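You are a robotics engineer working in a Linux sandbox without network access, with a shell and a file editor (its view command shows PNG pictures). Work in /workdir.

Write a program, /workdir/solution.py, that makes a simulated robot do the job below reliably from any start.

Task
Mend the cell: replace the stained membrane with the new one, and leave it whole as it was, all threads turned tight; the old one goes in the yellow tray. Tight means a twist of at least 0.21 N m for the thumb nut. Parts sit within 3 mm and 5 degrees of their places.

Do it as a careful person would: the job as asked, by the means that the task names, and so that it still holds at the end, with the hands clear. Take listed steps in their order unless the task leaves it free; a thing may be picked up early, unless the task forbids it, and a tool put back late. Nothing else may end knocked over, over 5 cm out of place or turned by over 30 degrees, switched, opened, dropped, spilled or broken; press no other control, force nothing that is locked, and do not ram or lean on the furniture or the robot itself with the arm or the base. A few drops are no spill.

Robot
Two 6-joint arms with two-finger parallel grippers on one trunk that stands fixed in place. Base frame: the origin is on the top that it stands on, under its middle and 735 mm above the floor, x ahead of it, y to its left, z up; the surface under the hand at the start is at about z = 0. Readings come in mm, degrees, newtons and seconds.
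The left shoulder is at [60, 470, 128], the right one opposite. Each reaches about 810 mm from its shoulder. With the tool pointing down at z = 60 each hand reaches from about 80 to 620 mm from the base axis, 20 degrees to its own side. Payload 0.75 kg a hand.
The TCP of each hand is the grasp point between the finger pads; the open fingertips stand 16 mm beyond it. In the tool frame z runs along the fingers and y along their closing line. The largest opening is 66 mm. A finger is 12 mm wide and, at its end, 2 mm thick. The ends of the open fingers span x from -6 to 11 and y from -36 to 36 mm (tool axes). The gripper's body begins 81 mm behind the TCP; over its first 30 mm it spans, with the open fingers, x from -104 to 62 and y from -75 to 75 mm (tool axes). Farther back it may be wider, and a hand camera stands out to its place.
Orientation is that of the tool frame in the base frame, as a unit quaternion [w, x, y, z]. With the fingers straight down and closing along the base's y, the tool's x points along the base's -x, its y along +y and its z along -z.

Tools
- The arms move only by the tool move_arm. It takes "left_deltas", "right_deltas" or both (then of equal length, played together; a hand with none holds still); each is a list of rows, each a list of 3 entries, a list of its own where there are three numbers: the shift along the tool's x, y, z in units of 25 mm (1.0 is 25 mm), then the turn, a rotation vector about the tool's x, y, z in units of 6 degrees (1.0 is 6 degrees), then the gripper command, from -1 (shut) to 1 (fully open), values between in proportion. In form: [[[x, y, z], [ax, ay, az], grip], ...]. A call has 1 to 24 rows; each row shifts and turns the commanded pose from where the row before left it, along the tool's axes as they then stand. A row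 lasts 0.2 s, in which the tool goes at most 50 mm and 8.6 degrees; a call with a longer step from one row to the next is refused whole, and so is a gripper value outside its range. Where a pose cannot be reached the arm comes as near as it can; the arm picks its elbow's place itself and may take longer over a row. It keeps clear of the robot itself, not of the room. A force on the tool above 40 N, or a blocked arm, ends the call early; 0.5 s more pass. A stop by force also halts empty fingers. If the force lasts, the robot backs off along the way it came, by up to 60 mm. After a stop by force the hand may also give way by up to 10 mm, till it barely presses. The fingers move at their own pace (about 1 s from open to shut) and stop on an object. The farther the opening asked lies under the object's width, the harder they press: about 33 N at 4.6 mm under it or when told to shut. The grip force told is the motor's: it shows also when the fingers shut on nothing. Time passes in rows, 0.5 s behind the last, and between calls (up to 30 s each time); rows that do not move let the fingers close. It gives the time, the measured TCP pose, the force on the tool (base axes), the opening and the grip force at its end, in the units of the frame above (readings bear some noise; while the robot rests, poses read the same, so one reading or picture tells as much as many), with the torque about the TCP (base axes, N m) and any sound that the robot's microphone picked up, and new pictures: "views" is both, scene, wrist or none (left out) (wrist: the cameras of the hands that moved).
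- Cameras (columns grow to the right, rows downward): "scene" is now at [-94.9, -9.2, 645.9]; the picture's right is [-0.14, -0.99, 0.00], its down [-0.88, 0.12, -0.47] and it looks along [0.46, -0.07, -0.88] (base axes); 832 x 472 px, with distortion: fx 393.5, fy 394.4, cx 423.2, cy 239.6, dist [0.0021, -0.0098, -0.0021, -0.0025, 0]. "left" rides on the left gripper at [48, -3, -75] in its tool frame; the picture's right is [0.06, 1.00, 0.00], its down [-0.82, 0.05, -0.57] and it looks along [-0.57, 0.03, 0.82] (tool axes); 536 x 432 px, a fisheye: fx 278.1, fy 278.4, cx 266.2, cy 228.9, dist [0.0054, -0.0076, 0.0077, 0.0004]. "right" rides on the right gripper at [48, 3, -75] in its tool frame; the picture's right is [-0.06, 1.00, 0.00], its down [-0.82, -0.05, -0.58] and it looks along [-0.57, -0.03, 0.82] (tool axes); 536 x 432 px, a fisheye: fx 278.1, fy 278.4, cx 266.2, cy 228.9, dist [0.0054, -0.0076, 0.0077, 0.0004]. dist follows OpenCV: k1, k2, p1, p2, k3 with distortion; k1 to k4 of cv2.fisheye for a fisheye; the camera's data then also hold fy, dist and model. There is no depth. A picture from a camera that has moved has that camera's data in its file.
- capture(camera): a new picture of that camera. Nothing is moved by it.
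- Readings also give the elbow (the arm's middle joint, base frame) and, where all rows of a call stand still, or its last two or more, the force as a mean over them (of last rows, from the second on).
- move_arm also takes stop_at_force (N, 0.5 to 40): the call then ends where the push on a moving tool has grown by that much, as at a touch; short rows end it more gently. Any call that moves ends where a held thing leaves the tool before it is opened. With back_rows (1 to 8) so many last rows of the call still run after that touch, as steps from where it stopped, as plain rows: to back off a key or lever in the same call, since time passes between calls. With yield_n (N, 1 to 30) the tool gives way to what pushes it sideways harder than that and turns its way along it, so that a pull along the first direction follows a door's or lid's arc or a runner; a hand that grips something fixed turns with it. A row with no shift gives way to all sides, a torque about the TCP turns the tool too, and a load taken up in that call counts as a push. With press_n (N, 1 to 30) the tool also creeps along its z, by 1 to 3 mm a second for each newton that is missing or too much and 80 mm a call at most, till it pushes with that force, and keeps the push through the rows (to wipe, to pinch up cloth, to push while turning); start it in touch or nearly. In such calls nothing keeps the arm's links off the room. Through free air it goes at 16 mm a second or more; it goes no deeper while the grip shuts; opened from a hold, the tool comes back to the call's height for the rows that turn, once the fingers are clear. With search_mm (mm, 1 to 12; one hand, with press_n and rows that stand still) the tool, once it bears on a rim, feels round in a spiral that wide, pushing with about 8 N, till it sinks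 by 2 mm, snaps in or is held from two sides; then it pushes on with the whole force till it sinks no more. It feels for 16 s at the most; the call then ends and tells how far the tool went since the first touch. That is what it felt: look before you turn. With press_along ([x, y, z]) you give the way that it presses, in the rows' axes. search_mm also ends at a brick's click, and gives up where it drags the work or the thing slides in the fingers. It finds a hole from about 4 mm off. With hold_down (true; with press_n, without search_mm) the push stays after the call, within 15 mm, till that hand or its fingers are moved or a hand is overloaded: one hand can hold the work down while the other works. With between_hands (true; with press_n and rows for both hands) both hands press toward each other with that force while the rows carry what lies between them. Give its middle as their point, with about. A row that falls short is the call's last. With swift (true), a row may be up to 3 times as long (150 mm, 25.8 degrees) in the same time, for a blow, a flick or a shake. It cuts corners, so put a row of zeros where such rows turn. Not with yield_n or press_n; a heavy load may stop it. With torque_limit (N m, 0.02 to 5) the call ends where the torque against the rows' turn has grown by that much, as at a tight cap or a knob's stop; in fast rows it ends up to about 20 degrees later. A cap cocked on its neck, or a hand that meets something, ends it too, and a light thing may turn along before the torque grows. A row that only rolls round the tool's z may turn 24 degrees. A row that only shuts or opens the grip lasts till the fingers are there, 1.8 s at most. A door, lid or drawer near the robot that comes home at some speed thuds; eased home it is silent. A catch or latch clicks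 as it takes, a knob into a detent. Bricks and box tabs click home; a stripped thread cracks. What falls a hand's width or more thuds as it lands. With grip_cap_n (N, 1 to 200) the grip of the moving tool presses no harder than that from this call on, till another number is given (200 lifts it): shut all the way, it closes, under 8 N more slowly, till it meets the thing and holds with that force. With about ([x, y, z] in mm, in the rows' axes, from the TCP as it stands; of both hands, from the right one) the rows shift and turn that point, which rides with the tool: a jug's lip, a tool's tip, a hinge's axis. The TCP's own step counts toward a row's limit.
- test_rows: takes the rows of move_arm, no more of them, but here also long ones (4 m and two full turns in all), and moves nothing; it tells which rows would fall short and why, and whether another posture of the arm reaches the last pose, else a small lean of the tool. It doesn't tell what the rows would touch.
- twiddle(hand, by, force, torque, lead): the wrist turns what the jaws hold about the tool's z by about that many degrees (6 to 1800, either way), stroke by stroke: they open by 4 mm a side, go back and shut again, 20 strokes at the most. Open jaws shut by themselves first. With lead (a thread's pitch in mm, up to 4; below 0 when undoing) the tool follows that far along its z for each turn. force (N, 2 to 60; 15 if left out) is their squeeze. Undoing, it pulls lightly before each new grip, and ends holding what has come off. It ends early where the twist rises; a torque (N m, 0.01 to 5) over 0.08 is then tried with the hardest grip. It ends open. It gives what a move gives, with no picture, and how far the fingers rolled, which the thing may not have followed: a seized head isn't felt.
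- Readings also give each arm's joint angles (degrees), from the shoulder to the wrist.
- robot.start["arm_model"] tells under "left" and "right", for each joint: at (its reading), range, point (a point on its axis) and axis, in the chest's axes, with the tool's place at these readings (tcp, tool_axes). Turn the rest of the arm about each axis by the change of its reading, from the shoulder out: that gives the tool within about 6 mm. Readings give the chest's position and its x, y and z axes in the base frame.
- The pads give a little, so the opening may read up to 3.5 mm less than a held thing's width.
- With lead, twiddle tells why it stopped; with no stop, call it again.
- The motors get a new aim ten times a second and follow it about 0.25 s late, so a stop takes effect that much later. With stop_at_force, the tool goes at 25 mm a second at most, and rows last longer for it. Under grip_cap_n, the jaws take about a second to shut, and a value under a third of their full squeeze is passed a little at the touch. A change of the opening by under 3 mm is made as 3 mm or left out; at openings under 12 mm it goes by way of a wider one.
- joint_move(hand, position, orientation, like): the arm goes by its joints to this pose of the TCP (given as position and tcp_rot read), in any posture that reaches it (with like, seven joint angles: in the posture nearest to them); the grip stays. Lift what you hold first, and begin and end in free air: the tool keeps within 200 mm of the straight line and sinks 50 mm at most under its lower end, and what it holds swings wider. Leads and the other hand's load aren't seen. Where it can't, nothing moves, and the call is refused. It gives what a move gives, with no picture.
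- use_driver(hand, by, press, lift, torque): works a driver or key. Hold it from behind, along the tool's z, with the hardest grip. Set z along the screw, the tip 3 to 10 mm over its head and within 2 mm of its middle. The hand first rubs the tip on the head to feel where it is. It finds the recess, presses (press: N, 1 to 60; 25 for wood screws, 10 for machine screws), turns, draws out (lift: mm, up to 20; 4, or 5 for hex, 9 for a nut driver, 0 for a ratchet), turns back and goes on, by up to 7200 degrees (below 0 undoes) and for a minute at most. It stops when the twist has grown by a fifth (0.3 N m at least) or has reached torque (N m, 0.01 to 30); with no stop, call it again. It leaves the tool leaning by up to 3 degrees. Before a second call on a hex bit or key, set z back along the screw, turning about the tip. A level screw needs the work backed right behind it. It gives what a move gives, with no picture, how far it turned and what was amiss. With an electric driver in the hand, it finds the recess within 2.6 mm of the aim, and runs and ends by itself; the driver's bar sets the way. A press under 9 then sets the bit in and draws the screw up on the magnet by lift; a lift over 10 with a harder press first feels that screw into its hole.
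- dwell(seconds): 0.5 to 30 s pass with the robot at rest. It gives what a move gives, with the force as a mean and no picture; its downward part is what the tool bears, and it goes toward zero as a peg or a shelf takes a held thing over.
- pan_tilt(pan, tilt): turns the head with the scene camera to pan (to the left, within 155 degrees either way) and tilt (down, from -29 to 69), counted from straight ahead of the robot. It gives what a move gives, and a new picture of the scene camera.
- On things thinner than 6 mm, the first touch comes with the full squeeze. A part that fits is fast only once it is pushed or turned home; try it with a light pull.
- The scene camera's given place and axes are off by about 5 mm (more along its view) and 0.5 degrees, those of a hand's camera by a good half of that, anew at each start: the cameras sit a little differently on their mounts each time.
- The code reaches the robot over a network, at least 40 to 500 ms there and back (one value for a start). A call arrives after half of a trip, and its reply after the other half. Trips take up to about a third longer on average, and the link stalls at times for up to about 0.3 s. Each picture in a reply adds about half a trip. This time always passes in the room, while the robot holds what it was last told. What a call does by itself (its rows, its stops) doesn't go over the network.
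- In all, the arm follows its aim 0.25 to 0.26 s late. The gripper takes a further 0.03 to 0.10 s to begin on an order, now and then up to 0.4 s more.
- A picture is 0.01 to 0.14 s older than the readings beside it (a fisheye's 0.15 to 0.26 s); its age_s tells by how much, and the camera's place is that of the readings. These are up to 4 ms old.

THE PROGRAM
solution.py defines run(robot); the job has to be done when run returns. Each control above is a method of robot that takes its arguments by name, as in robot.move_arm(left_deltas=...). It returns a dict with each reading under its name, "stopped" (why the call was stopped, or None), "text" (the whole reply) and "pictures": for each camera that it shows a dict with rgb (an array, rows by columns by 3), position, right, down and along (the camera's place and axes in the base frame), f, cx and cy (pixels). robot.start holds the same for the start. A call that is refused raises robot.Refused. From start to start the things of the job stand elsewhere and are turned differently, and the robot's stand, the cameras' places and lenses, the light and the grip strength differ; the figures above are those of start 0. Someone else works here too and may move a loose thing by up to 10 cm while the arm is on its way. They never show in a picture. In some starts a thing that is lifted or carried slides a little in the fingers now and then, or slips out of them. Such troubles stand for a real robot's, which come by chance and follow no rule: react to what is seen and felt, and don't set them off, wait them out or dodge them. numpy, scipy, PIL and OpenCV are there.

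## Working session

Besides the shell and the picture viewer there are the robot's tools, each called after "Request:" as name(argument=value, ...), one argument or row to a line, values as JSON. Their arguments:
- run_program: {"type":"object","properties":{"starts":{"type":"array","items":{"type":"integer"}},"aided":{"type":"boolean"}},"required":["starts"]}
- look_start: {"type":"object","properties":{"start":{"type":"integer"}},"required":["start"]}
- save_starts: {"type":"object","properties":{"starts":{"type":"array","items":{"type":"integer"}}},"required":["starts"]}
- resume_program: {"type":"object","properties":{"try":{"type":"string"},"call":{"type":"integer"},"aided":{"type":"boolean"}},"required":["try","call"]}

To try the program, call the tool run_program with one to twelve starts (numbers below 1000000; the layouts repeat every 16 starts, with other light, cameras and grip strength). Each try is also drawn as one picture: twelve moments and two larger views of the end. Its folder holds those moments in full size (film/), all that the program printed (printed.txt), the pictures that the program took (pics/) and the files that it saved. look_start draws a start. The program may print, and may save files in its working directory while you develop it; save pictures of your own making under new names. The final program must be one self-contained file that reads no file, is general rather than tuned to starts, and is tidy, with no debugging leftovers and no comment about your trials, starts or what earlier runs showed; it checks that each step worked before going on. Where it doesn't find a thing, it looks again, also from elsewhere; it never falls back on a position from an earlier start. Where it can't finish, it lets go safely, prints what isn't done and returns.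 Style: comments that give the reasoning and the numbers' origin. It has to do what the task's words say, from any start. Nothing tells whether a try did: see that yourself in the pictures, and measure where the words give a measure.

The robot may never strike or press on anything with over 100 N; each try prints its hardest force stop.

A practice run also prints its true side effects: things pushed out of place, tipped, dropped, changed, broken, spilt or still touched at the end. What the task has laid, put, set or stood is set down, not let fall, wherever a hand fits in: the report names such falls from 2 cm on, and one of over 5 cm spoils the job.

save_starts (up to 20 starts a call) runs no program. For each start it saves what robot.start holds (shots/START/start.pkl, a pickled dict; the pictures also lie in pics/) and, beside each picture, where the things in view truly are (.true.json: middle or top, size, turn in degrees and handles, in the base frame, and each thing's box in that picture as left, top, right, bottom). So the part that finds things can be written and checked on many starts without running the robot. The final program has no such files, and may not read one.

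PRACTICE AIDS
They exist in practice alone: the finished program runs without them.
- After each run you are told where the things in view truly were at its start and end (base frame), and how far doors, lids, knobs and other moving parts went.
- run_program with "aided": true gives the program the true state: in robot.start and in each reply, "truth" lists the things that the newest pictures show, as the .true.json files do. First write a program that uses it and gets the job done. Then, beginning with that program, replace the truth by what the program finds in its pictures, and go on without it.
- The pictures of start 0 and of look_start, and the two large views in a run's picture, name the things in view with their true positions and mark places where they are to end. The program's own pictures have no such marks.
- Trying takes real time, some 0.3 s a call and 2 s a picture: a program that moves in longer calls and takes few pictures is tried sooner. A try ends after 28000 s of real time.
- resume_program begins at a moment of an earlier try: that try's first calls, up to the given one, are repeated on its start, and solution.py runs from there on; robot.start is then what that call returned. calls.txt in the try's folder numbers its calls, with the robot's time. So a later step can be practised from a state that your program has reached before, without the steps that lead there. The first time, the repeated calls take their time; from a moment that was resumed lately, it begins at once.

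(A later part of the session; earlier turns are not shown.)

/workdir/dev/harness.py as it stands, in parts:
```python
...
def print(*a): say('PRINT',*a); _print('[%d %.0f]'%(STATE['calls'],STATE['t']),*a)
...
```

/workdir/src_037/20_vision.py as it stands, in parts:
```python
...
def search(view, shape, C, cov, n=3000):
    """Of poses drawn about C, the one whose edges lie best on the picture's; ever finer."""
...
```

```bash
cd /workdir; sed -n 142,282p runs/041_start1020/log.txt | cut -c1-220; cat runs/041_start1020/printed.txt | tail -30 | cut -c1-400
```

```text
[169 378] STEP 3 take off the clamp plate
[171 383]   look cell OK q 0.72 n 173 chi 9 [-0.5  0.9 -0.1] [ 0.  -0.1  0. ] [322.7  90.   -0.1]
[173 385]   look cell OK q 0.74 n 168 chi 2 [-0.1 -0.1  0. ] [ 0.1  0.1 -0.1] [323.5  90.4   0. ]
[177 396]   settle True 3 err [-1.1  0.   0.5] [0.1 0.2 0.1] trim [ 3.4  0.2 -3.7] [ 1.  -0.2 -0.8]
[178 398]   jaws 0 -> 55.4 33.0 at [324.2  93.7  94.4] F [ 5.7 -7.6  2.9] Mz 0.03
[180 401]   measure clamp plate OK q 0.75 m 0.00 [ 0.6 -0.1  0.2] [ 0.7  0.2 -0.2] at [323.2  91.8 113.6] true [309.0, 86.0] z113.0 yaw -90.0 tilt 1
[181 401]   room pile [324. 278.] 90
[183 405]   measure clamp plate OK q 0.81 m 0.00 [0.1 0.1 0.1] [ 0.  -0.1 -0. ] at [321.4 279.9  25.7] true [309.0, 273.0] z24.0 yaw -90.0 tilt 1
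[187 417]   settle True 3 err [1.3 0.8 0.5] [ 0.1  0.1 -0. ] trim [6.  2.5 0.3] [ 1.6 -0.3 -0.9]
[189 423]   lower 2 [-2.1 -0.4  2. ] [-0.6  0.5 -0.1] F [ 3.  -2.5  7.9]
[191 425]   jaws 66 -> 65.8 0.1 at [324.7 278.   19.2] F [ 6.  -4.5 -0.2] Mz -0.01
[193 427]   look thing OK q 0.83 n 90 chi 1 [-0.5 -0.5  0.3] [0.1 0.3 0.5] [324.7 275.5   0.1]
[193 427] STEP 4 take off the cover block
[195 431]   look cell OK q 0.77 n 167 chi 2 [ 0.3 -0.   0. ] [0.  0.1 0.1] [323.4  90.7  -0. ]
[197 433]   look cell OK q 0.80 n 137 chi 3 [ 0.3 -0.2  0.5] [ 0.  0. -0.] [323.7  90.8   0.4]
[200 441]   settle True 2 err [ 0.5 -0.2  0.2] [-0.1 -0.   0.2] trim [ 4.3 -0.3 -1.3] [ 0.9 -0.4 -1. ]
[201 443]   jaws 0 -> 53.4 32.4 at [323.1  93.8  82.7] F [-1.6  3.4 -0.2] Mz -0.07
[203 446]   measure cover block OK q 0.79 m 0.00 [ 0.6 -0.3  1.1] [0.2 0.1 0.1] at [323.4  90.7 115.9] true [310.0, 85.0] z115.0 yaw -90.0 tilt 0
[205 450]   measure cover block OK q 0.83 m 0.00 [0.1 0.1 0.2] [ 0.  -0.1 -0. ] at [232.9 249.6 113.8] true [219.0, 243.0] z111.0 yaw -90.0 tilt 1
[205 450]   spot clamp plate 0.73 (0.14) [326.  276.7   1.2] yaw 89.8 z 0 true [312.0, 269.0] z0.0 yaw -90.0 tilt 0
[205 450]   look thing OK q 0.87 n 63 chi 1 [ 0.  -0.3  0.5] [ 0.2  0.1 -0. ] [326.3 276.8   0.2]
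[207 455]   measure cover block OK q 0.84 m 0.00 [-0.1 -0.  -0.1] [ 0.  -0.1  0. ] at [322.5 277.4  37.5] true [310.0, 271.0] z35.0 yaw -90.0 tilt 0
[210 463]   settle True 2 err [ 1.8 -0.   0.2] [0.1 0.1 0.1] trim [ 6.   1.9 -0.5] [ 1.4 -0.5 -0.9]
[212 469]   lower 2 [-2.3  0.2  1.9] [-0.7  0.4  0. ] F [-2.7  1.1  6.4]
[214 471]   jaws 64 -> 64.3 0.1 at [326.  277.6  30.3] F [ 2.8 -0.6 -2.2] Mz -0.05
[216 474]   look thing OK q 0.87 n 90 chi 3 [-0.3 -0.4  0.9] [ 0.1 -0.   0.1] [326.2 274.2   8.6]
[216 474] STEP 5 take off the feed spacer
[218 477]   look cell OK q 0.78 n 236 chi 2 [ 0.  -0.2 -0.4] [-0.  -0.1  0. ] [323.6  90.6  -0.3]
[220 480]   look cell OK q 0.77 n 221 chi 8 [0.4 0.  0.4] [ 0.2 -0.  -0.1] [323.5  90.9   0.3]
[223 488]   settle True 2 err [-0.2 -0.6  0.7] [-0.2  0.1  0.1] trim [ 4.2  0.9 -3.2] [ 1.2 -0.2 -0.8]
[224 490]   jaws 0 -> 50.8 32.5 at [323.8  94.2  71.2] F [ 6.6 -9.4 -0.1] Mz 0.02
[226 494]   measure feed spacer OK q 0.82 m 0.00 [ 0.7 -0.1  1.2] [ 0.9 -0.4  0. ] at [322.9  91.  118.6] true [309.0, 86.0] z117.0 yaw -90.0 tilt 0
[228 498]   measure feed spacer OK q 0.83 m 0.00 [0. 0. 0.] [ 0.1 -0.  -0. ] at [234.1 249.1 113.1] true [220.0, 243.0] z111.0 yaw -90.0 tilt 0
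[228 498]   spot cover block 0.72 (0.09) [328.2 275.2   9. ] yaw 89.6 z 8 true [314.0, 268.0] z8.0 yaw -90.0 tilt 0
[228 498]   look thing OK q 0.88 n 80 chi 1 [ 0.1 -0.3  0.4] [-0.1  0.  -0. ] [328.5 275.4   8.3]
[230 505]   measure feed spacer OK q 0.84 m 0.00 [-0.   0.   0.1] [0.6 0.2 0. ] at [322.2 279.7  53.5] true [310.0, 273.0] z51.0 yaw -90.0 tilt 1
[234 516]   settle True 3 err [ 1.4 -0.6 -0.4] [-0.2  0.1  0.1] trim [ 6.   1.2 -0.8] [ 1.6 -0.2 -0.7]
[237 526]   lower 3 [-3.  -2.2  3.7] [-1.3  0.7  0.1] F [ 0.7  0.9 15.2]
[239 528]   jaws 62 -> 61.7 0.1 at [330.3 275.8  43.8] F [ 3.1 -0.7 -1. ] Mz -0.1
[241 530]   look thing OK q 0.90 n 122 chi 7 [0.7 2.8 1. ] [ 0.1 -0.2  2.2] [328.2 273.1  24.8]
[241 530] STEP 6 take off the seal frame
[243 534]   look cell OK q 0.78 n 229 chi 10 [ 0.   0.8 -0. ] [ 0.2 -0.1 -0.1] [323.   90.5  -0. ]
[245 536]   look cell OK q 0.79 n 220 chi 12 [0.3 0.5 0.5] [ 0.3 -0.  -0.1] [323.2  90.9   0.4]
[250 551]   settle True 4 err [-0.5  0.3  0.3] [-0.1  0.  -0.2] trim [ 5.1 -0.2 -2. ] [ 0.7 -0.2 -0.6]
[251 553]   jaws 0 -> 48.8 32.7 at [324.2  93.1  65.8] F [ 1.5 -3.7  0.2] Mz -0.01
[253 556]   measure seal frame OK q 0.83 m 0.00 [ 0.6 -0.1  1.1] [ 1.  -0.4 -0.1] at [324.   90.9 117.1] true [310.0, 86.0] z116.0 yaw -90.0 tilt 0
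[255 560]   measure seal frame OK q 0.83 m 0.00 [ 0.1 -0.   0. ] [ 0.1 -0.   0. ] at [239.4 245.5 114.9] true [225.0, 239.0] z113.0 yaw -89.0 tilt 1
[255 560]   spot feed spacer 0.76 (0.08) [329.9 274.2  24.9] yaw 91.7 z 24 true [315.0, 267.0] z24.0 yaw -88.0 tilt 0
[255 560]   look thing OK q 0.94 n 132 chi 1 [ 0.  -0.4  0.4] [ 0.1 -0.1 -0.1] [330.2 274.3  24.2]
[257 568]   measure seal frame OK q 0.80 m 0.00 [-0.1  0.1  0.1] [ 0.1 -0.1 -0. ] at [327.6 276.6  60.9] true [314.0, 270.0] z58.0 yaw -88.0 tilt 1
[260 576]   settle True 2 err [ 1.2  0.5 -0.7] [0.1 0.1 0.3] trim [ 6.   1.3 -0.9] [ 1.4 -0.1 -0.9]
[262 582]   lower 2 [-3.4 -1.4  2. ] [-0.7  0.6 -0.1] F [ 0.1  0.  10.1]
[264 584]   jaws 60 -> 59.8 0.1 at [331.5 273.7  49.7] F [ 2.  -1.8 -0.3] Mz 0.0
[266 587]   look thing OK q 0.89 n 122 chi 6 [0.3 4.5 0.8] [ 0.1 -0.2 -0.2] [327.6 271.   31.7]
[266 587] STEP 7 lay the stained membrane in the tray
[268 590]   look cell OK q 0.76 n 228 chi 8 [-0.  -0.7 -0.2] [-0.1 -0.1  0.1] [324.2  90.5  -0.2]
[270 593]   look cell OK q 0.75 n 228 chi 13 [ 0.3 -0.9  0.4] [-0.2 -0.   0.1] [324.5  90.8   0.3]
[272 598]   settle True 1 err [-1.3 -0.1 -0.1] [-0.7 -0.1  0.1] trim [ 6.   1.3 -0.9] [ 1.4 -0.1 -0.9]
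[273 600]   jaws 0 -> 46.8 32.5 at [324.3  93.9  59.3] F [-4.4  4.4 -0.1] Mz 0.11
[275 604]   measure stained membrane OK q 0.87 m 0.00 [ 0.7 -0.1  1.6] [ 0.3 -0.   0. ] at [323.8  91.  119.6] true [310.0, 86.0] z118.0 yaw -90.0 tilt 0
[276 604]   room between [222.  50.] 90
[278 609]   measure stained membrane OK q 0.86 m 0.00 [ 0. -0.  0.] [-0.1  0.1 -0. ] at [223.3  50.3  34.6] true [209.0, 43.0] z33.0 yaw -90.0 tilt 0
[281 617]   settle True 2 err [ 0.7 -0.9 -0.9] [-0.3 -0.1 -0.1] trim [ 4.1  2.6 -2.1] [ 0.7 -0.  -0.9]
[283 623]   lower 2 [-1.2 -0.1  1.7] [-0.1  0.3 -0.2] F [ 0.6 -3.8  5.6]
[285 625]   jaws 58 -> 57.8 0.1 at [221.4  52.9  17.2] F [-2.4  5.  -2. ] Mz 0.01
[287 628]   look thing OK q 0.86 n 128 chi 0 [0.3 0.2 0.1] [-0.  -0.1  0. ] [221.9  49.1   0.1]
[290 636]   mount True 0.97 [ 46.9   2.5 -73.6]
[291 636]   spot stained membrane 0.78 (0.25) [211.2  51.   -3.6] yaw 94.6 z 0 true [208.0, 42.0] z0.0 yaw -90.0 tilt 0
[291 636]   look thing OK q 0.86 n 128 chi 3 [ 0.   0.  -3.5] [-2.8 -0.7  0. ] [204.6  45.9   0.4]
[293 642]   look thing OK q 0.85 n 128 chi 1 [2.  0.3 0.5] [-1.   0.1  0.2] [204.4  46.2   0.1]
[295 644]   look thing OK q 0.84 n 128 chi 0 [ 0.6 -0.3 -0. ] [-0.  -0.1 -0.1] [204.5  46.5  -0. ]
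[299 655]   settle True 3 err [ 0.4  0.1 -0.3] [-0.1 -0.  -0.2] trim [-0.1  0.1  1. ] [0.3 0.3 0.1]
[300 656]   jaws 0 -> 46.8 32.7 at [204.6  43.8  17.4] F [0.9 5.3 1.2] Mz -0.01
[302 658]   measure stained membrane OK q 0.85 m 0.00 [0.2 0.1 0.5] [-0.7 -0.3 -0.2] at [204.3  46.5  34.7] true [208.0, 42.0] z34.0 yaw -90.0 tilt 0
[304 663]   spot yellow tray 0.48 (0.21) [ 241.7 -143.    -0.3] yaw 89.9 z 0 true [230.0, -150.0] z0.0 yaw -90.0 tilt 0
[306 665]   measure stained membrane OK q 0.86 m 0.00 [ 0.1  0.1 -0.2] [0.4 0.3 0.1] at [ 241.6 -144.3   38.2] true [245.0, -150.0] z37.0 yaw -94.0 tilt 0
[306 665]   look thing OK q 0.88 n 48 chi 4 [ 1.4 15.4 -2.8] [0.6 0.  4.1] [ 227.5 -140.4   -1. ]
[308 668]   measure stained membrane OK q 0.84 m 0.00 [ 0.  -0.  -0.1] [-0.1  0.1 -0. ] at [ 225.9 -141.8   37.2] true [228.0, -149.0] z34.0 yaw -90.0 tilt 0
[310 673]   settle True 1 err [0.3 0.3 0.2] [-0.4 -0.3 -0.1] trim [-0.1  0.1  1. ] [0.3 0.3 0.1]
[312 679]   lower 2 [-2.2  1.1  2.2] [ 0.2  1.3 -0.2] F [-2.6 -3.7  4.6]
[314 681]   jaws 58 -> 57.8 0.0 at [ 228.  -139.9   23.6] F [ 0.8  4.1 -1.8] Mz -0.11
[316 683]   look thing OK q 0.89 n 128 chi 3 [-0.  -0.4  2.6] [ 0.1  0.5 -0.1] [ 227.8 -138.9    4.2]
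[316 683] STEP 8 put on the new membrane
[319 691]   spot new membrane 0.71 (0.00) [128.9 233.1  16.7] yaw 57.4 z 18 true [113.0, 222.0] z18.0 yaw -122.0 tilt 0
[319 691]   look thing OK q 0.85 n 88 chi 2 [ 0.2  0.1 -0.8] [-0.  -0.2 -0. ] [128.9 232.5  17.7]
[321 696]   look thing OK q 0.85 n 88 chi 1 [-0.6 -0.5  0. ] [-0.  -0.3 -0. ] [129.1 231.8  18. ]
[323 698]   look thing OK q 0.82 n 88 chi 2 [-0.6 -0.1  0.3] [ 0.1 -0.4  0. ] [129.  231.2  18.2]
[327 709]   settle True 3 err [0.7 0.9 0.7] [ 0.   0.2 -0.1] trim [ 6.   4.3 -1.9] [ 1.3  0.2 -0.6]
[328 710]   jaws 0 -> 46.8 33.1 at [130.3 233.1  34.3] F [ 1.6 -4.7  0.8] Mz -0.07
[330 712]   measure new membrane OK q 0.73 m 0.00 [ 0.5 -0.2  0.2] [ 0.  -0.4 -0.1] at [129.6 230.3  54.8] true [114.0, 222.0] z55.0 yaw -123.0 tilt 0
[332 717]   measure new membrane OK q 0.73 m 0.00 [-0.  -0.1  0.1] [0.  0.1 0. ] at [323.5  99.8 115.6] true [309.0, 94.0] z114.0 yaw -90.0 tilt 1
[334 724]   settle True 2 err [ 0.6 -1.1 -0.5] [-0.3 -0.1 -0.1] trim [ 6.   0.5 -2. ] [ 0.9 -0.2 -0.7]
[335 724]   measure new membrane OK q 0.79 m 0.00 [ 0.   0.  -0.1] [0.4 0.  0. ] at [323.1  91.7 102.8] true [309.0, 86.0] z101.0 yaw -90.0 tilt 0
[335 724]   look cell OK q 0.43 n 20 chi 2 [ 0.5 -0.6  0.2] [ 0.  0. -0.] [324.4  91.1   0.1]
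[338 733]   settle True 3 err [0.3 0.3 2. ] [-0.1 -0.2  0.1] trim [ 5.2  0.2 -1.8] [ 0.6 -0.2 -0.8]
[339 736]     play 12 held [ 0.   0.6 91.5] [ 0.1  0.2 -0.2] F [ 0.   1.  -2.4] M [-0.08 -0.09 -0.01]
[340 739]     play 12 held [ 0.4 -0.2 84.7] [-0.1  0.  -0. ] F [ 1.4 -0.4 -1.5] M [-0.13 -0.03  0.05]
[340 739]   shake 88.5 [0. 0.]
[341 742]     play 12 held [-1.2 -0.5 84.1] [-0.4  0.5 -0. ] F [-2.   2.9  1.8] M [-0.04 -0.12 -0.01]
[342 746]     play 12 held [-1.1 -0.6 84. ] [-0.3  0.3  0.1] F [ 1.6 -2.8  6.2] M [0.21 0.05 0.  ]
[343 749]     play 12 held [-1.2 -0.5 83.9] [-0.1  0.2 -0.1] F [ 0.9 -3.3  4.8] M [0.24 0.03 0.07]
[344 752]     play 12 held [ 0.5  1.  78.1] [0.1 0.  0.1] F [-1.4  1.1 -3.2] M [-0.1  -0.17 -0.01]
[344 752]   shake 78 [0.73 0.95]
[347 761]   lower 2 [-0.   1.3  0.4] [0.1 0.  0.2] F [-5.   7.7  0.8]
[349 763]   jaws 58 -> 57.8 0.0 at [322.8  94.6  59.2] F [-1.   3.1 -1.9] Mz -0.09
[351 766]   look thing OK q 0.62 n 88 chi 3 [0.3 1.1 0.5] [-0.   0.   0.1] [323.4  91.3  42.4]
[351 766] STEP 9 put on the seal frame
[353 769]   spot seal frame 0.80 (0.41) [327.9 271.1  32.2] yaw 91.2 z 31 true [314.0, 265.0] z31.0 yaw -89.0 tilt 0
[353 769]   look thing OK q 0.89 n 122 chi 2 [-0.1 -0.1  0.6] [ 0.  -0.1 -0. ] [327.9 271.   31.5]
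[355 775]   look thing OK q 0.88 n 122 chi 5 [-0.  -0.2  1. ] [ 0. -0. -0.] [328.2 271.   31.9]
[357 777]   look thing OK q 0.89 n 122 chi 4 [0.2 0.  0.9] [ 0.1 -0.2  0. ] [328.2 271.2  31.8]
[365 800]   settle False 7 err [3.1 0.4 0.3] [ 0.1 -0.   0.2] trim [ 6.   2.  -0.3] [ 1.3 -0.3 -0.6]
[365 800] PRINT Trouble while trying to put on the seal frame: the fingers do not get down beside the seal frame.
[365 800] RECOVER after 
[366 801]   jaws 66 -> 63.8 0.1 at [325.1 273.8  48.7] F [ 1.5 -1.2 -1.4] Mz 0.04
[369 806]   spot seal frame 0.77 (0.41) [328.3 270.8  32.1] yaw 91.2 z 31 true [314.0, 265.0] z31.0 yaw -89.0 tilt 0
[369 806]   look thing OK q 0.88 n 122 chi 2 [-0.1 -0.1  0.6] [ 0.  -0.1 -0. ] [328.4 270.7  31.5]
[371 811]   look thing OK q 0.88 n 122 chi 3 [0.4 0.2 0.7] [ 0.1 -0.1 -0.1] [328.2 271.1  31.6]
[373 814]   look thing OK q 0.87 n 122 chi 2 [0.1 0.1 0.6] [ 0.1 -0.1  0.1] [328.1 271.2  31.6]
[381 837]   settle False 7 err [ 3.4 -0.8  0.3] [-0.1  0.1  0.2] trim [6.  2.7 0.4] [ 1.3 -0.2 -0.6]
[381 837] PRINT Trouble while trying to put on the seal frame: the fingers do not get down beside the seal frame.
[381 837] RECOVER after 
[382 838]   jaws 66 -> 63.8 0.1 at [324.7 274.9  48.8] F [ 0.6 -0.5 -1.8] Mz 0.02
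[385 843]   spot seal frame 0.77 (0.41) [328.2 270.8  31.9] yaw 91.1 z 31 true [314.0, 265.0] z31.0 yaw -89.0 tilt 0
[385 843]   look thing OK q 0.88 n 122 chi 1 [-0.1 -0.1  0.4] [ 0.1 -0.1 -0. ] [328.2 270.8  31.4]
[387 848]   look thing OK q 0.89 n 122 chi 4 [0.3 0.1 0.8] [ 0.1 -0.2  0.1] [328.1 271.1  31.8]
[389 850]   look thing OK q 0.90 n 122 chi 3 [ 0.1 -0.   0.6] [ 0.1 -0.2 -0. ] [328.1 271.2  31.6]
[397 873]   settle False 7 err [ 4.   0.9 -1.3] [0.3 0.1 0.1] trim [6.  3.1 0.4] [ 1.5 -0.2 -0.7]
[397 873] PRINT Trouble while trying to put on the seal frame: the fingers do not get down beside the seal frame.
[397 873] RECOVER after 
[398 874]   jaws 66 -> 63.8 0.0 at [324.1 273.2  50.3] F [ 0.7 -0.9 -1.5] Mz -0.01
[401 879]   spot seal frame 0.77 (0.40) [328.1 271.1  32.1] yaw 91.2 z 31 true [314.0, 265.0] z31.0 yaw -89.0 tilt 0
[401 879]   look thing OK q 0.87 n 122 chi 1 [-0.1 -0.1  0.5] [ 0.1 -0.1 -0. ] [328.2 270.9  31.4]
[403 884]   look thing OK q 0.90 n 122 chi 2 [ 0.3 -0.   0.5] [ 0.1 -0.1  0. ] [328.2 271.2  31.5]
[405 886]   look thing OK q 0.88 n 122 chi 2 [ 0.2 -0.   0.6] [ 0.2 -0.2  0. ] [328.2 271.3  31.5]
[413 908]   settle False 7 err [ 4.9  0.2 -0.9] [ 0.1 -0.   0. ] trim [6.  3.1 0.4] [ 1.5 -0.2 -0.7]
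[413 908] PRINT Trouble while trying to put on the seal frame: the fingers do not get down beside the seal frame.
[413 908] RECOVER after 
[414 910]   jaws 66 -> 63.8 0.0 at [323.4 274.   50. ] F [-0.8 -0.3 -1.3] Mz 0.1
[417 914]   spot seal frame 0.79 (0.00) [327.9 270.6  31.6] yaw 91.1 z 31 true [314.0, 265.0] z31.0 yaw -89.0 tilt 0
[417 914]   look thing OK q 0.90 n 122 chi 0 [-0.  -0.1  0.3] [ 0.1 -0.1 -0. ] [327.9 270.6  31.3]
[126] s2 LET GO of second thumb nut at [147.  12. 113.].
[142] s2 drag left second thumb nut 0 [228.  22.] -> [146.  10.]
[365] s9 the fingers do not get down beside the seal frame.
[381] s9 the fingers do not get down beside the seal frame.
[397] s9 the fingers do not get down beside the seal frame.
[413] s9 the fingers do not get down beside the seal frame.
[429] s9 the fingers do not get down beside the seal frame.
[445] s9 the fingers do not get down beside the seal frame.
[461] s9 the fingers do not get down beside the seal frame.
[477] s9 the fingers do not get down beside the seal frame.
[482] s9 put on the seal frame; put on the feed spacer; put on the cover block; put on the clamp pl
```

View /workdir/runs/041_start1020/film.png

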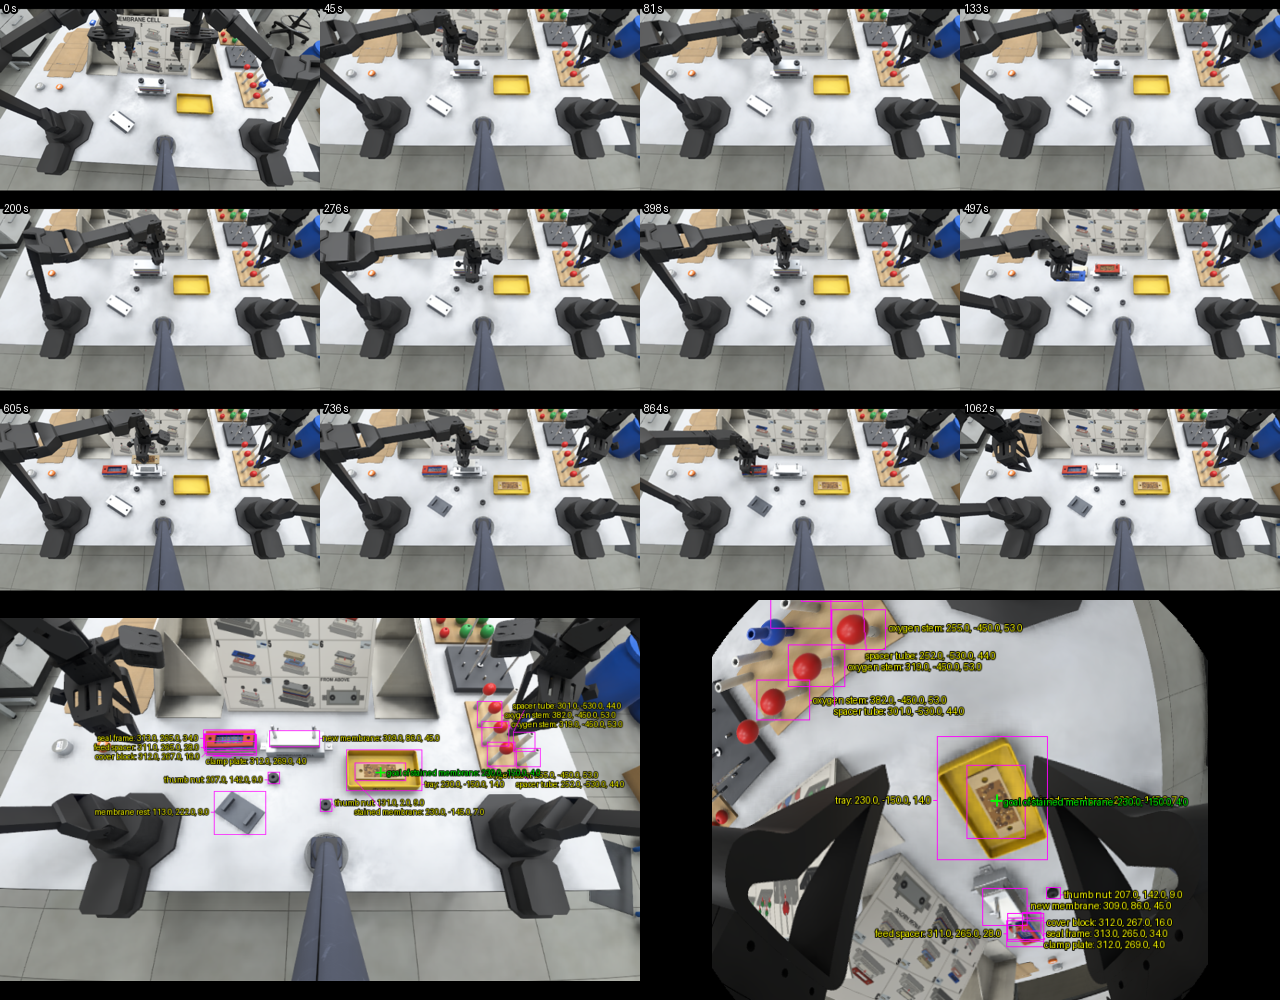

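```bash
cd /workdir; python3 - <<'E'
import glob,re,numpy as np
for f in sorted(glob.glob('runs/03[3-9]*/log.txt')+glob.glob('runs/04*/log.txt')):
    T=[]
    for l in open(f):
        m=re.search(r'settle (\w+) (\d+) err \[(.*?)\] \[(.*?)\] trim \[(.*?)\] \[(.*?)\]',l)
        if m: T.append([m.group(1)=='True']+[float(x) for g in (5,6) for x in m.group(g).split()])
    if len(T)>10:
        T=np.array(T); print(f[5:-8],len(T),'fail',int((T[:,0]==0).sum()),'med',np.median(T[:,1:],0).round(1),'max',np.abs(T[:,1:]).max(0).round(1),'sat',int((np.abs(T[:,1:3]).max(1)>5.9).sum()), int((np.abs(T[:,4:]).max(1)>1.95).sum()))
E
```

```text
035_start106 38 fail 6 med [-0.2 -1.   3.4  0.6 -0.2 -0.1] max [4.7 4.  7.9 1.1 1.  1.2] sat 0 0
035_start115 39 fail 3 med [-1.   0.7  2.8 -0.3  0.1  0. ] max [ 4.3  4.5 10.   1.7  0.8  1. ] sat 0 0
035_start142 37 fail 3 med [-1.5  1.2  3.8 -0.2  0.   0.1] max [4.7 3.5 9.4 0.9 0.6 0.9] sat 0 0
035_start154 38 fail 2 med [0.7 1.8 6.  1.1 0.2 0. ] max [ 6.   4.4 10.1  1.6  0.9  1. ] sat 1 0
035_start155 36 fail 3 med [ 0.  -0.1  5.2 -0.4  0.1 -0.2] max [ 2.6  2.  10.9  1.2  0.7  0.7] sat 0 0
035_start178 35 fail 5 med [-1.7  2.2  5.6  1.1  0.   0.1] max [ 5.9  3.8 12.   1.7  0.7  1.2] sat 0 0
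035_start193 35 fail 1 med [ 0.   0.1  4.5 -0.7  0.   0.1] max [2.2 2.7 7.9 1.1 0.8 1.1] sat 0 0
035_start32 37 fail 2 med [-1.3  1.9  5.7  1.1 -0.2 -0.2] max [ 4.3  4.5 11.5  1.7  0.6  1.2] sat 0 0
035_start44 37 fail 9 med [-0.1 -0.5  5.2 -0.8  0.  -0.4] max [3.8 3.2 8.1 1.4 0.7 1.2] sat 0 0
035_start47 37 fail 10 med [-1.3 -0.2  2.1 -0.5  0.   0.1] max [5.5 2.  6.9 1.2 0.6 1.1] sat 0 0
040_start1012 17 fail 0 med [ 3.4 -1.1  4.6 -0.5 -0.5  0.3] max [ 5.3  3.1 10.4  1.4  1.2  0.7] sat 0 0
041_start1005 46 fail 4 med [-0.7 -0.8  0.8  0.   0.1  0.2] max [6.  6.  9.4 1.8 1.2 0.8] sat 3 0
041_start1012 21 fail 1 med [-0.7 -0.2  1.7 -0.4  0.4  0. ] max [2.4 4.2 8.5 1.7 0.8 0.3] sat 0 0
041_start1013 39 fail 7 med [-0.3  1.4  7.9  0.5 -0.2  0.2] max [ 2.5  5.  13.9  1.5  0.7  1.2] sat 0 0
041_start1014 22 fail 13 med [-2.3  2.6 -5.7  1.1  1.2  0.2] max [3.1 4.8 9.5 1.3 1.2 0.3] sat 0 0
041_start1015 36 fail 2 med [-1.7  1.6  0.6  0.1  0.2  0. ] max [5.8 4.6 8.8 1.3 0.7 1.1] sat 0 0
041_start1016 40 fail 3 med [ 2.  -0.   1.8  0.2 -0.2  0.1] max [ 3.7  4.2 14.   1.7  0.7  1.2] sat 0 0
041_start1017 36 fail 4 med [-1.9  0.   3.3 -0.6 -0.2  0. ] max [4.7 1.8 7.7 1.5 0.6 1. ] sat 0 0
041_start1018 43 fail 15 med [-0.7 -3.8 -6.4 -1.1  0.7  0.1] max [ 5.2  6.  11.   1.8  1.4  0.2] sat 10 0
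041_start1019 43 fail 11 med [ 0.2 -0.1  3.4 -0.3 -0.1  0. ] max [ 2.6  5.4 13.7  1.5  1.1  1. ] sat 0 0
041_start1020 29 fail 8 med [ 6.   1.3 -0.7  1.2 -0.2 -0.7] max [6.  4.3 4.6 1.6 0.5 1. ] sat 15 0
041_start1022 41 fail 4 med [ 1.  -1.   4.3 -0.7 -0.2 -0.2] max [ 4.6  6.  12.5  1.7  0.8  1. ] sat 1 0
041_start1023 47 fail 3 med [-0.6  0.3 -3.9  0.6  0.6 -0.2] max [5.4 5.4 9.4 1.6 1.2 1.1] sat 0 0
```

```bash
cd /workdir; grep -n "STEP\|PRINT" runs/041_start1014/log.txt | cut -c1-170
```

```text
1:[0 0] STEP 0 find the cell, the tray and the new membrane
17:[29 62] STEP 1 take off the first thumb nut
69:[90 189] STEP 2 take off the second thumb nut
116:[140 290] PRINT Trouble while trying to take off the second thumb nut: LET GO of second thumb nut at [163. -73.  34.].
139:[159 386] PRINT drag right second thumb nut 0 [ 79. -53.] -> [118. -52.]
153:[182 425] STEP 3 take off the clamp plate
158:[197 462] PRINT Trouble while trying to take off the clamp plate: LET GO of clamp plate at [313.  34. 109.].
167:[210 498] PRINT Trouble while trying to take off the clamp plate: the fingers do not get down beside the clamp plate.
181:[233 539] STEP 4 take off the cover block
185:[239 551] PRINT Trouble while trying to take off the cover block: the fingers do not get down beside the cover block.
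191:[247 564] PRINT Trouble while trying to take off the cover block: the fingers do not get down beside the cover block.
207:[272 613] STEP 5 take off the feed spacer
211:[278 624] PRINT Trouble while trying to take off the feed spacer: the fingers do not get down beside the feed spacer.
217:[286 638] PRINT Trouble while trying to take off the feed spacer: the fingers do not get down beside the feed spacer.
223:[294 652] PRINT Trouble while trying to take off the feed spacer: the fingers do not get down beside the feed spacer.
229:[302 666] PRINT Trouble while trying to take off the feed spacer: the fingers do not get down beside the feed spacer.
235:[310 680] PRINT Trouble while trying to take off the feed spacer: the fingers do not get down beside the feed spacer.
241:[318 693] PRINT Trouble while trying to take off the feed spacer: the fingers do not get down beside the feed spacer.
247:[326 707] PRINT Trouble while trying to take off the feed spacer: the fingers do not get down beside the feed spacer.
253:[334 721] PRINT Trouble while trying to take off the feed spacer: the fingers do not get down beside the feed spacer.
256:[339 730] PRINT Not done: take off the feed spacer; take off the seal frame; lay the stained membrane in the tray; put on the new membrane; put on the seal frame; put
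```

```bash
cd /workdir; sed -n 139,225p runs/041_start1014/log.txt | cut -c1-200; sed -n '195,212p' runs/041_start1014/calls.txt | cut -c1-200
```

```text
[159 386] PRINT drag right second thumb nut 0 [ 79. -53.] -> [118. -52.]
[161 387]   spot second thumb nut 0.75 (0.18) [111.9 -47.3   1. ] yaw -0.0 z 0 true [108.0, -47.0] z0.0 yaw -79.0 tilt 0
[161 387]   look thing OK q 0.85 n 50 chi 0 [-0.4 -0.2  0.2] [ 0.  -0.1  0. ] [111.5 -47.5   0.1]
[163 390]   look thing OK q 0.81 n 51 chi 2 [-0.1  0.   1. ] [0.1 0.1 0. ] [111.4 -47.9   0.3]
[165 392]   look thing OK q 0.74 n 51 chi 1 [-0.3  0.1  0.6] [ 0.   0.3 -0. ] [111.1 -48.2   0.2]
[169 403]   settle True 3 err [0.7 0.2 0.6] [-0.1 -0.1  0. ] trim [-1.2  4.8  7.8] [ 1.1 -0.1  0.2]
[170 404]   jaws 0 -> 26.2 32.9 at [110.9 -49.3  22.2] F [-1.  -2.6 -0.1] Mz -0.02
[172 406]   measure second thumb nut OK q 0.81 m 0.00 [0.1 0.1 0.7] [-0.2 -1.1  0. ] at [111.6 -47.4  39.6] true [108.0, -46.0] z39.0 yaw -79.0 tilt 0
[173 406]   room second thumb nut [164. -72.] 90
[175 413]   measure second thumb nut OK q 0.77 m 0.00 [0.2 0.1 0. ] [-0.5 -0.4 -0. ] at [164.6 -74.4  32.6] true [162.0, -73.0] z32.0 yaw 10.0 tilt 1
[177 418]   settle True 1 err [ 1.  -1.3 -1.4] [-0.3 -0.2  0.3] trim [-1.2  4.8  7.8] [ 1.1 -0.1  0.2]
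[178 421]   lower 1 [-1.  -1.3  0.6] [-0.1  0.4 -0.1] F [ 0.6  2.9 -0.9]
[180 423]   jaws 38 -> 38.5 0.1 at [161.4 -71.7  22.2] F [ 0.   0.6 -2.3] Mz -0.03
[182 425]   look thing OK q 0.78 n 50 chi 0 [-0.5  0.5  0.2] [-0.1 -0.1 -0. ] [163.1 -70.6   0.1]
[182 425] STEP 3 take off the clamp plate
[185 433]   look cell OK q 0.74 n 173 chi 2 [-0.4 -0.   0. ] [ 0.1 -0.1 -0. ] [313.1  34.6   0. ]
[187 436]   look cell OK q 0.73 n 144 chi 2 [-0.  -0.   0.4] [ 0.1  0.  -0. ] [313.1  35.    0.2]
[195 459]   settle True 7 err [0.2 0.3 0. ] [0.2 0.2 0.1] trim [-1.5 -1.1  1.6] [-0.6 -0.3 -0.2]
[196 460]   jaws 0 -> 55.3 32.6 at [312.9  37.6  94.9] F [ 1.4 -1.2 -0.1] Mz 0.02
[197 462] PRINT Trouble while trying to take off the clamp plate: LET GO of clamp plate at [313.  34. 109.].
[197 462] RECOVER after 
[198 464]   jaws 0 -> 0.0 25.6 at [312.8  36.7 127.7] F [ 1.5 -2.  -4.6] Mz 0.02
[201 468]   spot clamp plate 0.53 (0.23) [312.9  35.   75.6] yaw 89.7 z 65 true [310.0, 36.0] z77.0 yaw -90.0 tilt 0
[201 468]   lay clamp plate [312.9  35.   75.6] yaw 90 tilt 1 flat True 77.0 true [310.0, 36.0] z77.0 yaw -90.0 tilt 0
[203 481]   spot yellow tray 0.61 (0.31) [ 232.3 -199.4   -0.9] yaw 90.3 z 0 true [230.0, -200.0] z0.0 yaw -90.0 tilt 0
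[205 488]   look cell OK q 0.71 n 173 chi 4 [-0.1  0.3 -0.3] [-0.   0.2 -0.1] [312.9  34.9  -0.2]
[207 490]   look cell OK q 0.64 n 169 chi 2 [0.1 0.3 0. ] [-0.   0.  -0.1] [312.9  35.1   0. ]
[210 498]   settle False 2 err [ 0.2  1.5 -3. ] [0.7 0.3 0.1] trim [-1.9  0.9 -7.8] [ 0.7  0.5 -0. ]
[210 498] PRINT Trouble while trying to take off the clamp plate: the fingers do not get down beside the clamp plate.
[210 498] RECOVER after 
[211 499]   jaws 66 -> 66.1 0.2 at [312.9  36.5  98. ] F [ 1.1 -0.4  0.6] Mz -0.02
[214 504]   look cell OK q 0.69 n 173 chi 4 [ 0.   0.3 -0.2] [ 0.   0.1 -0.1] [312.9  35.   -0.2]
[216 506]   look cell OK q 0.64 n 145 chi 2 [0.  0.3 0. ] [ 0.1  0.  -0.1] [312.9  35.    0. ]
[219 514]   settle False 2 err [-0.2  1.8 -1.8] [0.7 0.3 0. ] trim [-1.8  1.1 -9.5] [0.8 0.7 0.1]
[220 516]   jaws 0 -> 55.3 32.9 at [312.7  37.4  97.1] F [ 1.1 -2.5 -0.3] Mz 0.0
[222 519]   measure clamp plate OK q 0.79 m 0.00 [0.9 0.  1.3] [ 1.2 -1.  -0.3] at [312.3  36.9 113.3] true [309.0, 37.0] z111.0 yaw -90.0 tilt 0
[223 519]   room pile [142. 116.] 90
[225 524]   measure clamp plate OK q 0.76 m 0.00 [-0.1 -0.2 -0.8] [-0.3  0.8 -0.2] at [141.7 116.3  27.6] true [139.0, 116.0] z25.0 yaw -90.0 tilt 2
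[228 532]   settle True 2 err [-0.4 -0.1  0.5] [ 0.3  0.1 -0. ] trim [-3.1  2.1 -6.3] [0.9 1.2 0.2]
[229 535]   lower 1 [-2.7 -0.   1.2] [-0.   0.7  0. ] F [ 0.2 -2.  -0.6]
[231 537]   jaws 66 -> 66.1 0.0 at [142.4 114.4  21. ] F [ 0.   1.6 -3.4] Mz 0.01
[233 539]   look thing OK q 0.85 n 90 chi 2 [-0.9 -0.8  0.6] [0.1 0.3 0.2] [142.7 112.8   0.2]
[233 539] STEP 4 take off the cover block
[235 543]   look cell OK q 0.77 n 189 chi 2 [-0.1 -0.1  0.2] [-0.1  0.   0.1] [313.2  34.9   0.2]
[237 546]   look cell OK q 0.76 n 187 chi 4 [-0.  -0.2  0.6] [-0.  -0.1  0. ] [313.3  35.    0.5]
[239 551]   settle False 1 err [ 1.4  0.9 -5. ] [ 0.5 -0.2 -0.1] trim [-3.1  2.1 -6.3] [0.9 1.2 0.2]
[239 551] PRINT Trouble while trying to take off the cover block: the fingers do not get down beside the cover block.
[239 551] RECOVER after 
[240 552]   jaws 66 -> 66.1 0.0 at [311.7  37.2  87.5] F [ 1.8 -2.2  0.3] Mz -0.01
[243 557]   look cell OK q 0.78 n 189 chi 2 [-0.1 -0.1 -0. ] [-0.1  0.   0.1] [313.2  34.9  -0. ]
[245 559]   look cell OK q 0.78 n 187 chi 3 [0.1 0.  0.5] [-0. -0.  0.] [313.1  35.1   0.4]
[247 564]   settle False 1 err [ 2.2  1.4 -4.8] [ 0.5 -0.3  0. ] trim [-3.1  2.1 -6.3] [0.9 1.2 0.2]
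[247 564] PRINT Trouble while trying to take off the cover block: the fingers do not get down beside the cover block.
[247 564] RECOVER after 
[248 565]   jaws 66 -> 66.1 0.0 at [310.9  36.6  87.3] F [ 2.5 -4.   1.3] Mz 0.0
[251 570]   look cell OK q 0.79 n 189 chi 2 [-0.2 -0.2  0.1] [-0.   0.   0.1] [313.3  34.8   0.1]
[253 573]   look cell OK q 0.74 n 187 chi 5 [ 0.4 -0.4  0.4] [-0.1 -0.   0. ] [313.4  35.4   0.3]
[256 581]   settle False 2 err [ 0.5  0.8 -1.2] [ 0.2 -0.2 -0. ] trim [-1.5  3.4 -9. ] [1.3 0.9 0.1]
[257 582]   jaws 0 -> 53.2 32.7 at [312.7  37.3  84.2] F [ 2.2 -4.3  0.1] Mz 0.04
[259 586]   measure cover block OK q 0.81 m 0.00 [ 0.2 -0.2  0.9] [ 0.3 -0.4 -0.1] at [311.5  37.7 111.9] true [308.0, 38.0] z110.0 yaw -90.0 tilt 1
[261 589]   measure cover block OK q 0.78 m 0.00 [-0.   0.   0.2] [ 0.3 -0.   0. ] at [233.   90.9 111.3] true [230.0, 91.0] z108.0 yaw -90.0 tilt 1
[261 589]   spot clamp plate 0.68 (0.00) [142.6 112.8   1.5] yaw 90.5 z 0 true [140.0, 112.0] z0.0 yaw -90.0 tilt 0
[261 589]   look thing OK q 0.81 n 106 chi 1 [0.1 0.6 0.3] [-0.3  0.1  0. ] [142.  112.8   0.2]
[263 594]   measure cover block OK q 0.75 m 0.00 [0.  0.1 0. ] [-0.2 -0.2 -0. ] at [141.  115.8  37.2] true [139.0, 115.0] z35.0 yaw -90.0 tilt 1
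[266 602]   settle True 2 err [-0.3  0.8  0.5] [0.  0.1 0.1] trim [-2.3  2.6 -5.7] [1.2 1.2 0.3]
[268 608]   lower 2 [-2.4  0.1  1. ] [ 0.   0.6 -0.1] F [-1.2  1.5  4.8]
[270 610]   jaws 64 -> 64.4 0.1 at [142.  112.9  31.2] F [ 0.   0.7 -2. ] Mz 0.03
[272 613]   look thing OK q 0.77 n 90 chi 5 [-0.5 -0.5  1. ] [-0.  -0.2  0.2] [142.4 110.1   8.7]
[272 613] STEP 5 take off the feed spacer
[274 616]   look cell OK q 0.69 n 235 chi 4 [ 0.1  0.4 -0.4] [-0.  -0.1 -0. ] [312.7  35.   -0.3]
[276 619]   look cell OK q 0.62 n 237 chi 3 [0.3 0.4 0.1] [ 0.   0.1 -0. ] [312.7  35.2   0.1]
[278 624]   settle False 1 err [ 1.   1.4 -4.9] [ 0.3 -0.4 -0. ] trim [-2.3  2.6 -5.7] [1.2 1.2 0.3]
[278 624] PRINT Trouble while trying to take off the feed spacer: the fingers do not get down beside the feed spacer.
[278 624] RECOVER after 
[279 625]   jaws 66 -> 64.4 0.0 at [312.1  36.7  76.9] F [ 3.5 -8.3  0.6] Mz 0.0
[282 630]   look cell OK q 0.70 n 235 chi 2 [-0.1  0.4 -0.2] [-0.1 -0.  -0. ] [312.7  34.9  -0.2]
[284 633]   look cell OK q 0.62 n 237 chi 4 [0.3 0.3 0.1] [-0.1  0.1 -0. ] [312.8  35.3   0.1]
[286 638]   settle False 1 err [ 0.4  1.2 -5.3] [ 0.4 -0.3  0.1] trim [-2.3  2.6 -5.7] [1.2 1.2 0.3]
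[286 638] PRINT Trouble while trying to take off the feed spacer: the fingers do not get down beside the feed spacer.
[286 638] RECOVER after 
[287 639]   jaws 66 -> 64.4 0.0 at [312.6  36.8  77.3] F [ 3.2 -5.3  1.3] Mz -0.01
[290 644]   look cell OK q 0.70 n 236 chi 2 [-0.3  0.3 -0.1] [-0. -0.  0.] [312.8  34.7  -0.1]
[292 647]   look cell OK q 0.63 n 237 chi 5 [0.5 0.1 0.2] [-0.1  0.1 -0.1] [313.   35.5   0.2]
[294 652]   settle False 1 err [ 0.9  0.8 -4.9] [ 0.4 -0.3  0. ] trim [-2.3  2.6 -5.7] [1.2 1.2 0.3]
[294 652] PRINT Trouble while trying to take off the feed spacer: the fingers do not get down beside the feed spacer.
[294 652] RECOVER after 
[295 653]   jaws 66 -> 64.4 0.1 at [312.2  37.2  76.9] F [ 3.4 -4.6  0.2] Mz -0.03
195 459.0 s move_arm
196 460.2 s move_arm
197 462.5 s move_arm
198 464.3 s move_arm
199 465.6 s move_arm
200 467.6 s move_arm
201 467.8 s capture
202 480.2 s move_arm
203 481.4 s pan_tilt
204 488.1 s move_arm
205 488.2 s capture
206 490.5 s move_arm
207 490.6 s capture
208 492.3 s move_arm
209 495.3 s move_arm
210 498.4 s move_arm
211 499.4 s move_arm
212 501.7 s move_arm
```

```bash
cd /workdir; grep -n "STEP\|PRINT" runs/041_start1018/log.txt | cut -c1-190;  grep -n "STEP\|PRINT" runs/041_start1019/log.txt | cut -c1-190; grep -n "STEP\|PRINT" runs/041_start1012/log.txt | cut -c1-190
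```

```text
1:[0 0] STEP 0 find the cell, the tray and the new membrane
11:[17 43] STEP 1 take off the first thumb nut
63:[79 182] STEP 2 take off the second thumb nut
115:[139 314] STEP 3 take off the clamp plate
120:[150 340] PRINT Trouble while trying to take off the clamp plate: LET GO of clamp plate at [316. -65.  88.].
137:[179 413] STEP 4 take off the cover block
142:[188 434] PRINT Trouble while trying to take off the cover block: LET GO of cover block at [315. -68.  84.].
161:[217 507] STEP 5 take off the feed spacer
165:[223 520] PRINT Trouble while trying to take off the feed spacer: the fingers do not get down beside the feed spacer.
181:[248 577] STEP 6 take off the seal frame
185:[254 590] PRINT Trouble while trying to take off the seal frame: the fingers do not get down beside the seal frame.
201:[280 652] STEP 7 lay the stained membrane in the tray
205:[286 666] PRINT Trouble while trying to lay the stained membrane in the tray: the fingers do not get down beside the stained membrane.
211:[294 682] PRINT Trouble while trying to lay the stained membrane in the tray: the fingers do not get down beside the stained membrane.
227:[321 738] STEP 8 put on the new membrane
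242:[349 804] PRINT Trouble while trying to put on the new membrane: the right hand is held up on its way down.
248:[357 823] PRINT drag right new membrane 0 [227.  17.] -> [218.  16.]
249:[358 826] PRINT Trouble while trying to put on the new membrane: the right hand is held up on its way down.
257:[368 844] PRINT Trouble while trying to put on the new membrane: the fingers do not get down beside the new membrane.
265:[378 864] PRINT Trouble while trying to put on the new membrane: the fingers do not get down beside the new membrane.
292:[414 951] STEP 9 put on the seal frame
316:[447 1031] STEP 10 put on the feed spacer
339:[477 1101] STEP 11 put on the cover block
362:[512 1187] STEP 12 put on the clamp plate
386:[544 1265] STEP 13 screw on the first thumb nut
395:[558 1294] PRINT Trouble while trying to screw on the first thumb nut: LET GO of first thumb nut at [288. -33. 118.].
417:[573 1375] PRINT drag right first thumb nut 0 [267. -73.] -> [ 214. -130.]
421:[576 1382] PRINT Trouble while trying to screw on the first thumb nut: stopped in row 9 (right hand): the force on the tool passed its limit at 40 N (the readings are from after the stop
427:[588 1420] PRINT drag right first thumb nut 0 [269. -83.] -> [  50. -132.]
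429:[590 1422] PRINT Trouble while trying to screw on the first thumb nut: the first thumb nut is not where it was.
448:[599 1469] PRINT Trouble while trying to screw on the first thumb nut: the right hand does not reach that pose.
452:[603 1482] PRINT Trouble while trying to screw on the first thumb nut: the left hand does not reach that pose.
456:[606 1486] PRINT Trouble while trying to screw on the first thumb nut: the left hand does not reach that pose.
460:[609 1491] PRINT Trouble while trying to screw on the first thumb nut: the left hand does not reach that pose.
464:[612 1496] PRINT Trouble while trying to screw on the first thumb nut: the left hand does not reach that pose.
467:[618 1509] PRINT Not done: screw on the first thumb nut; screw on the second thumb nut; tighten the first thumb nut; tighten the second thumb nut; see that the stained membrane is still 
1:[0 0] STEP 0 find the cell, the tray and the new membrane
17:[29 60] STEP 1 take off the first thumb nut
69:[89 187] STEP 2 take off the second thumb nut
121:[150 308] STEP 3 take off the clamp plate
129:[165 339] PRINT Trouble while trying to take off the clamp plate: LET GO of clamp plate at [157.  22.  80.].
148:[199 418] STEP 4 take off the cover block
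162:[220 456] STEP 5 take off the feed spacer
171:[233 484] PRINT Trouble while trying to take off the feed spacer: LET GO of feed spacer at [159.   5.  81.].
192:[267 568] STEP 6 take off the seal frame
197:[276 587] PRINT Trouble while trying to take off the seal frame: LET GO of seal frame at [262.  35. 104.].
206:[288 622] PRINT Trouble while trying to take off the seal frame: the fingers do not get down beside the seal frame.
212:[296 636] PRINT Trouble while trying to take off the seal frame: the fingers do not get down beside the seal frame.
218:[305 654] PRINT Trouble while trying to take off the seal frame: the fingers do not get down beside the seal frame.
224:[313 668] PRINT Trouble while trying to take off the seal frame: the fingers do not get down beside the seal frame.
232:[326 694] PRINT Trouble while trying to take off the seal frame: the left hand is held up on its way down.
243:[339 717] STEP 7 lay the stained membrane in the tray
257:[366 771] STEP 8 put on the new membrane
282:[397 840] STEP 9 put on the seal frame
305:[426 901] STEP 10 put on the feed spacer
313:[436 919] PRINT Trouble while trying to put on the feed spacer: stopped in row 6 (left hand): the held thing left the tool; the commanded pose is now the measured one.
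343:[480 1024] STEP 11 put on the cover block
366:[514 1098] STEP 12 put on the clamp plate
390:[544 1161] STEP 13 screw on the first thumb nut
439:[601 1324] STEP 14 screw on the second thumb nut
487:[655 1478] STEP 15 tighten the first thumb nut
499:[675 1518] STEP 16 tighten the second thumb nut
519:[699 1554] STEP 17 see that the stained membrane is still in the tray
523:[703 1564] STEP 18 take the hands away
524:[704 1570] PRINT The cell is mended.
1:[0 0] STEP 0 find the cell, the tray and the new membrane
17:[29 64] STEP 1 take off the first thumb nut
69:[88 188] STEP 2 take off the second thumb nut
121:[148 314] STEP 3 take off the clamp plate
133:[169 356] STEP 4 take off the cover block
147:[192 405] STEP 5 take off the feed spacer
161:[214 452] STEP 6 take off the seal frame
175:[234 493] STEP 7 lay the stained membrane in the tray
180:[245 521] PRINT Trouble while trying to lay the stained membrane in the tray: LET GO of stained membrane at [304.  33.  80.].
189:[264 584] PRINT Trouble while trying to lay the stained membrane in the tray: the fingers do not get down beside the stained membrane.
203:[289 639] PRINT Trouble while trying to lay the stained membrane in the tray: the stained membrane does not come to rest at its place.
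212:[302 667] PRINT Trouble while trying to lay the stained membrane in the tray: the stained membrane does not come to rest at its place.
221:[315 694] PRINT Trouble while trying to lay the stained membrane in the tray: the stained membrane does not come to rest at its place.
230:[328 722] PRINT Trouble while trying to lay the stained membrane in the tray: the stained membrane does not come to rest at its place.
239:[341 749] PRINT Trouble while trying to lay the stained membrane in the tray: the stained membrane does not come to rest at its place.
248:[355 779] PRINT Trouble while trying to lay the stained membrane in the tray: the stained membrane does not come to rest at its place.
252:[364 802] PRINT Not done: lay the stained membrane in the tray; put on the new membrane; put on the seal frame; put on the feed spacer; put on the cover block; put on the clamp plate; sc
```

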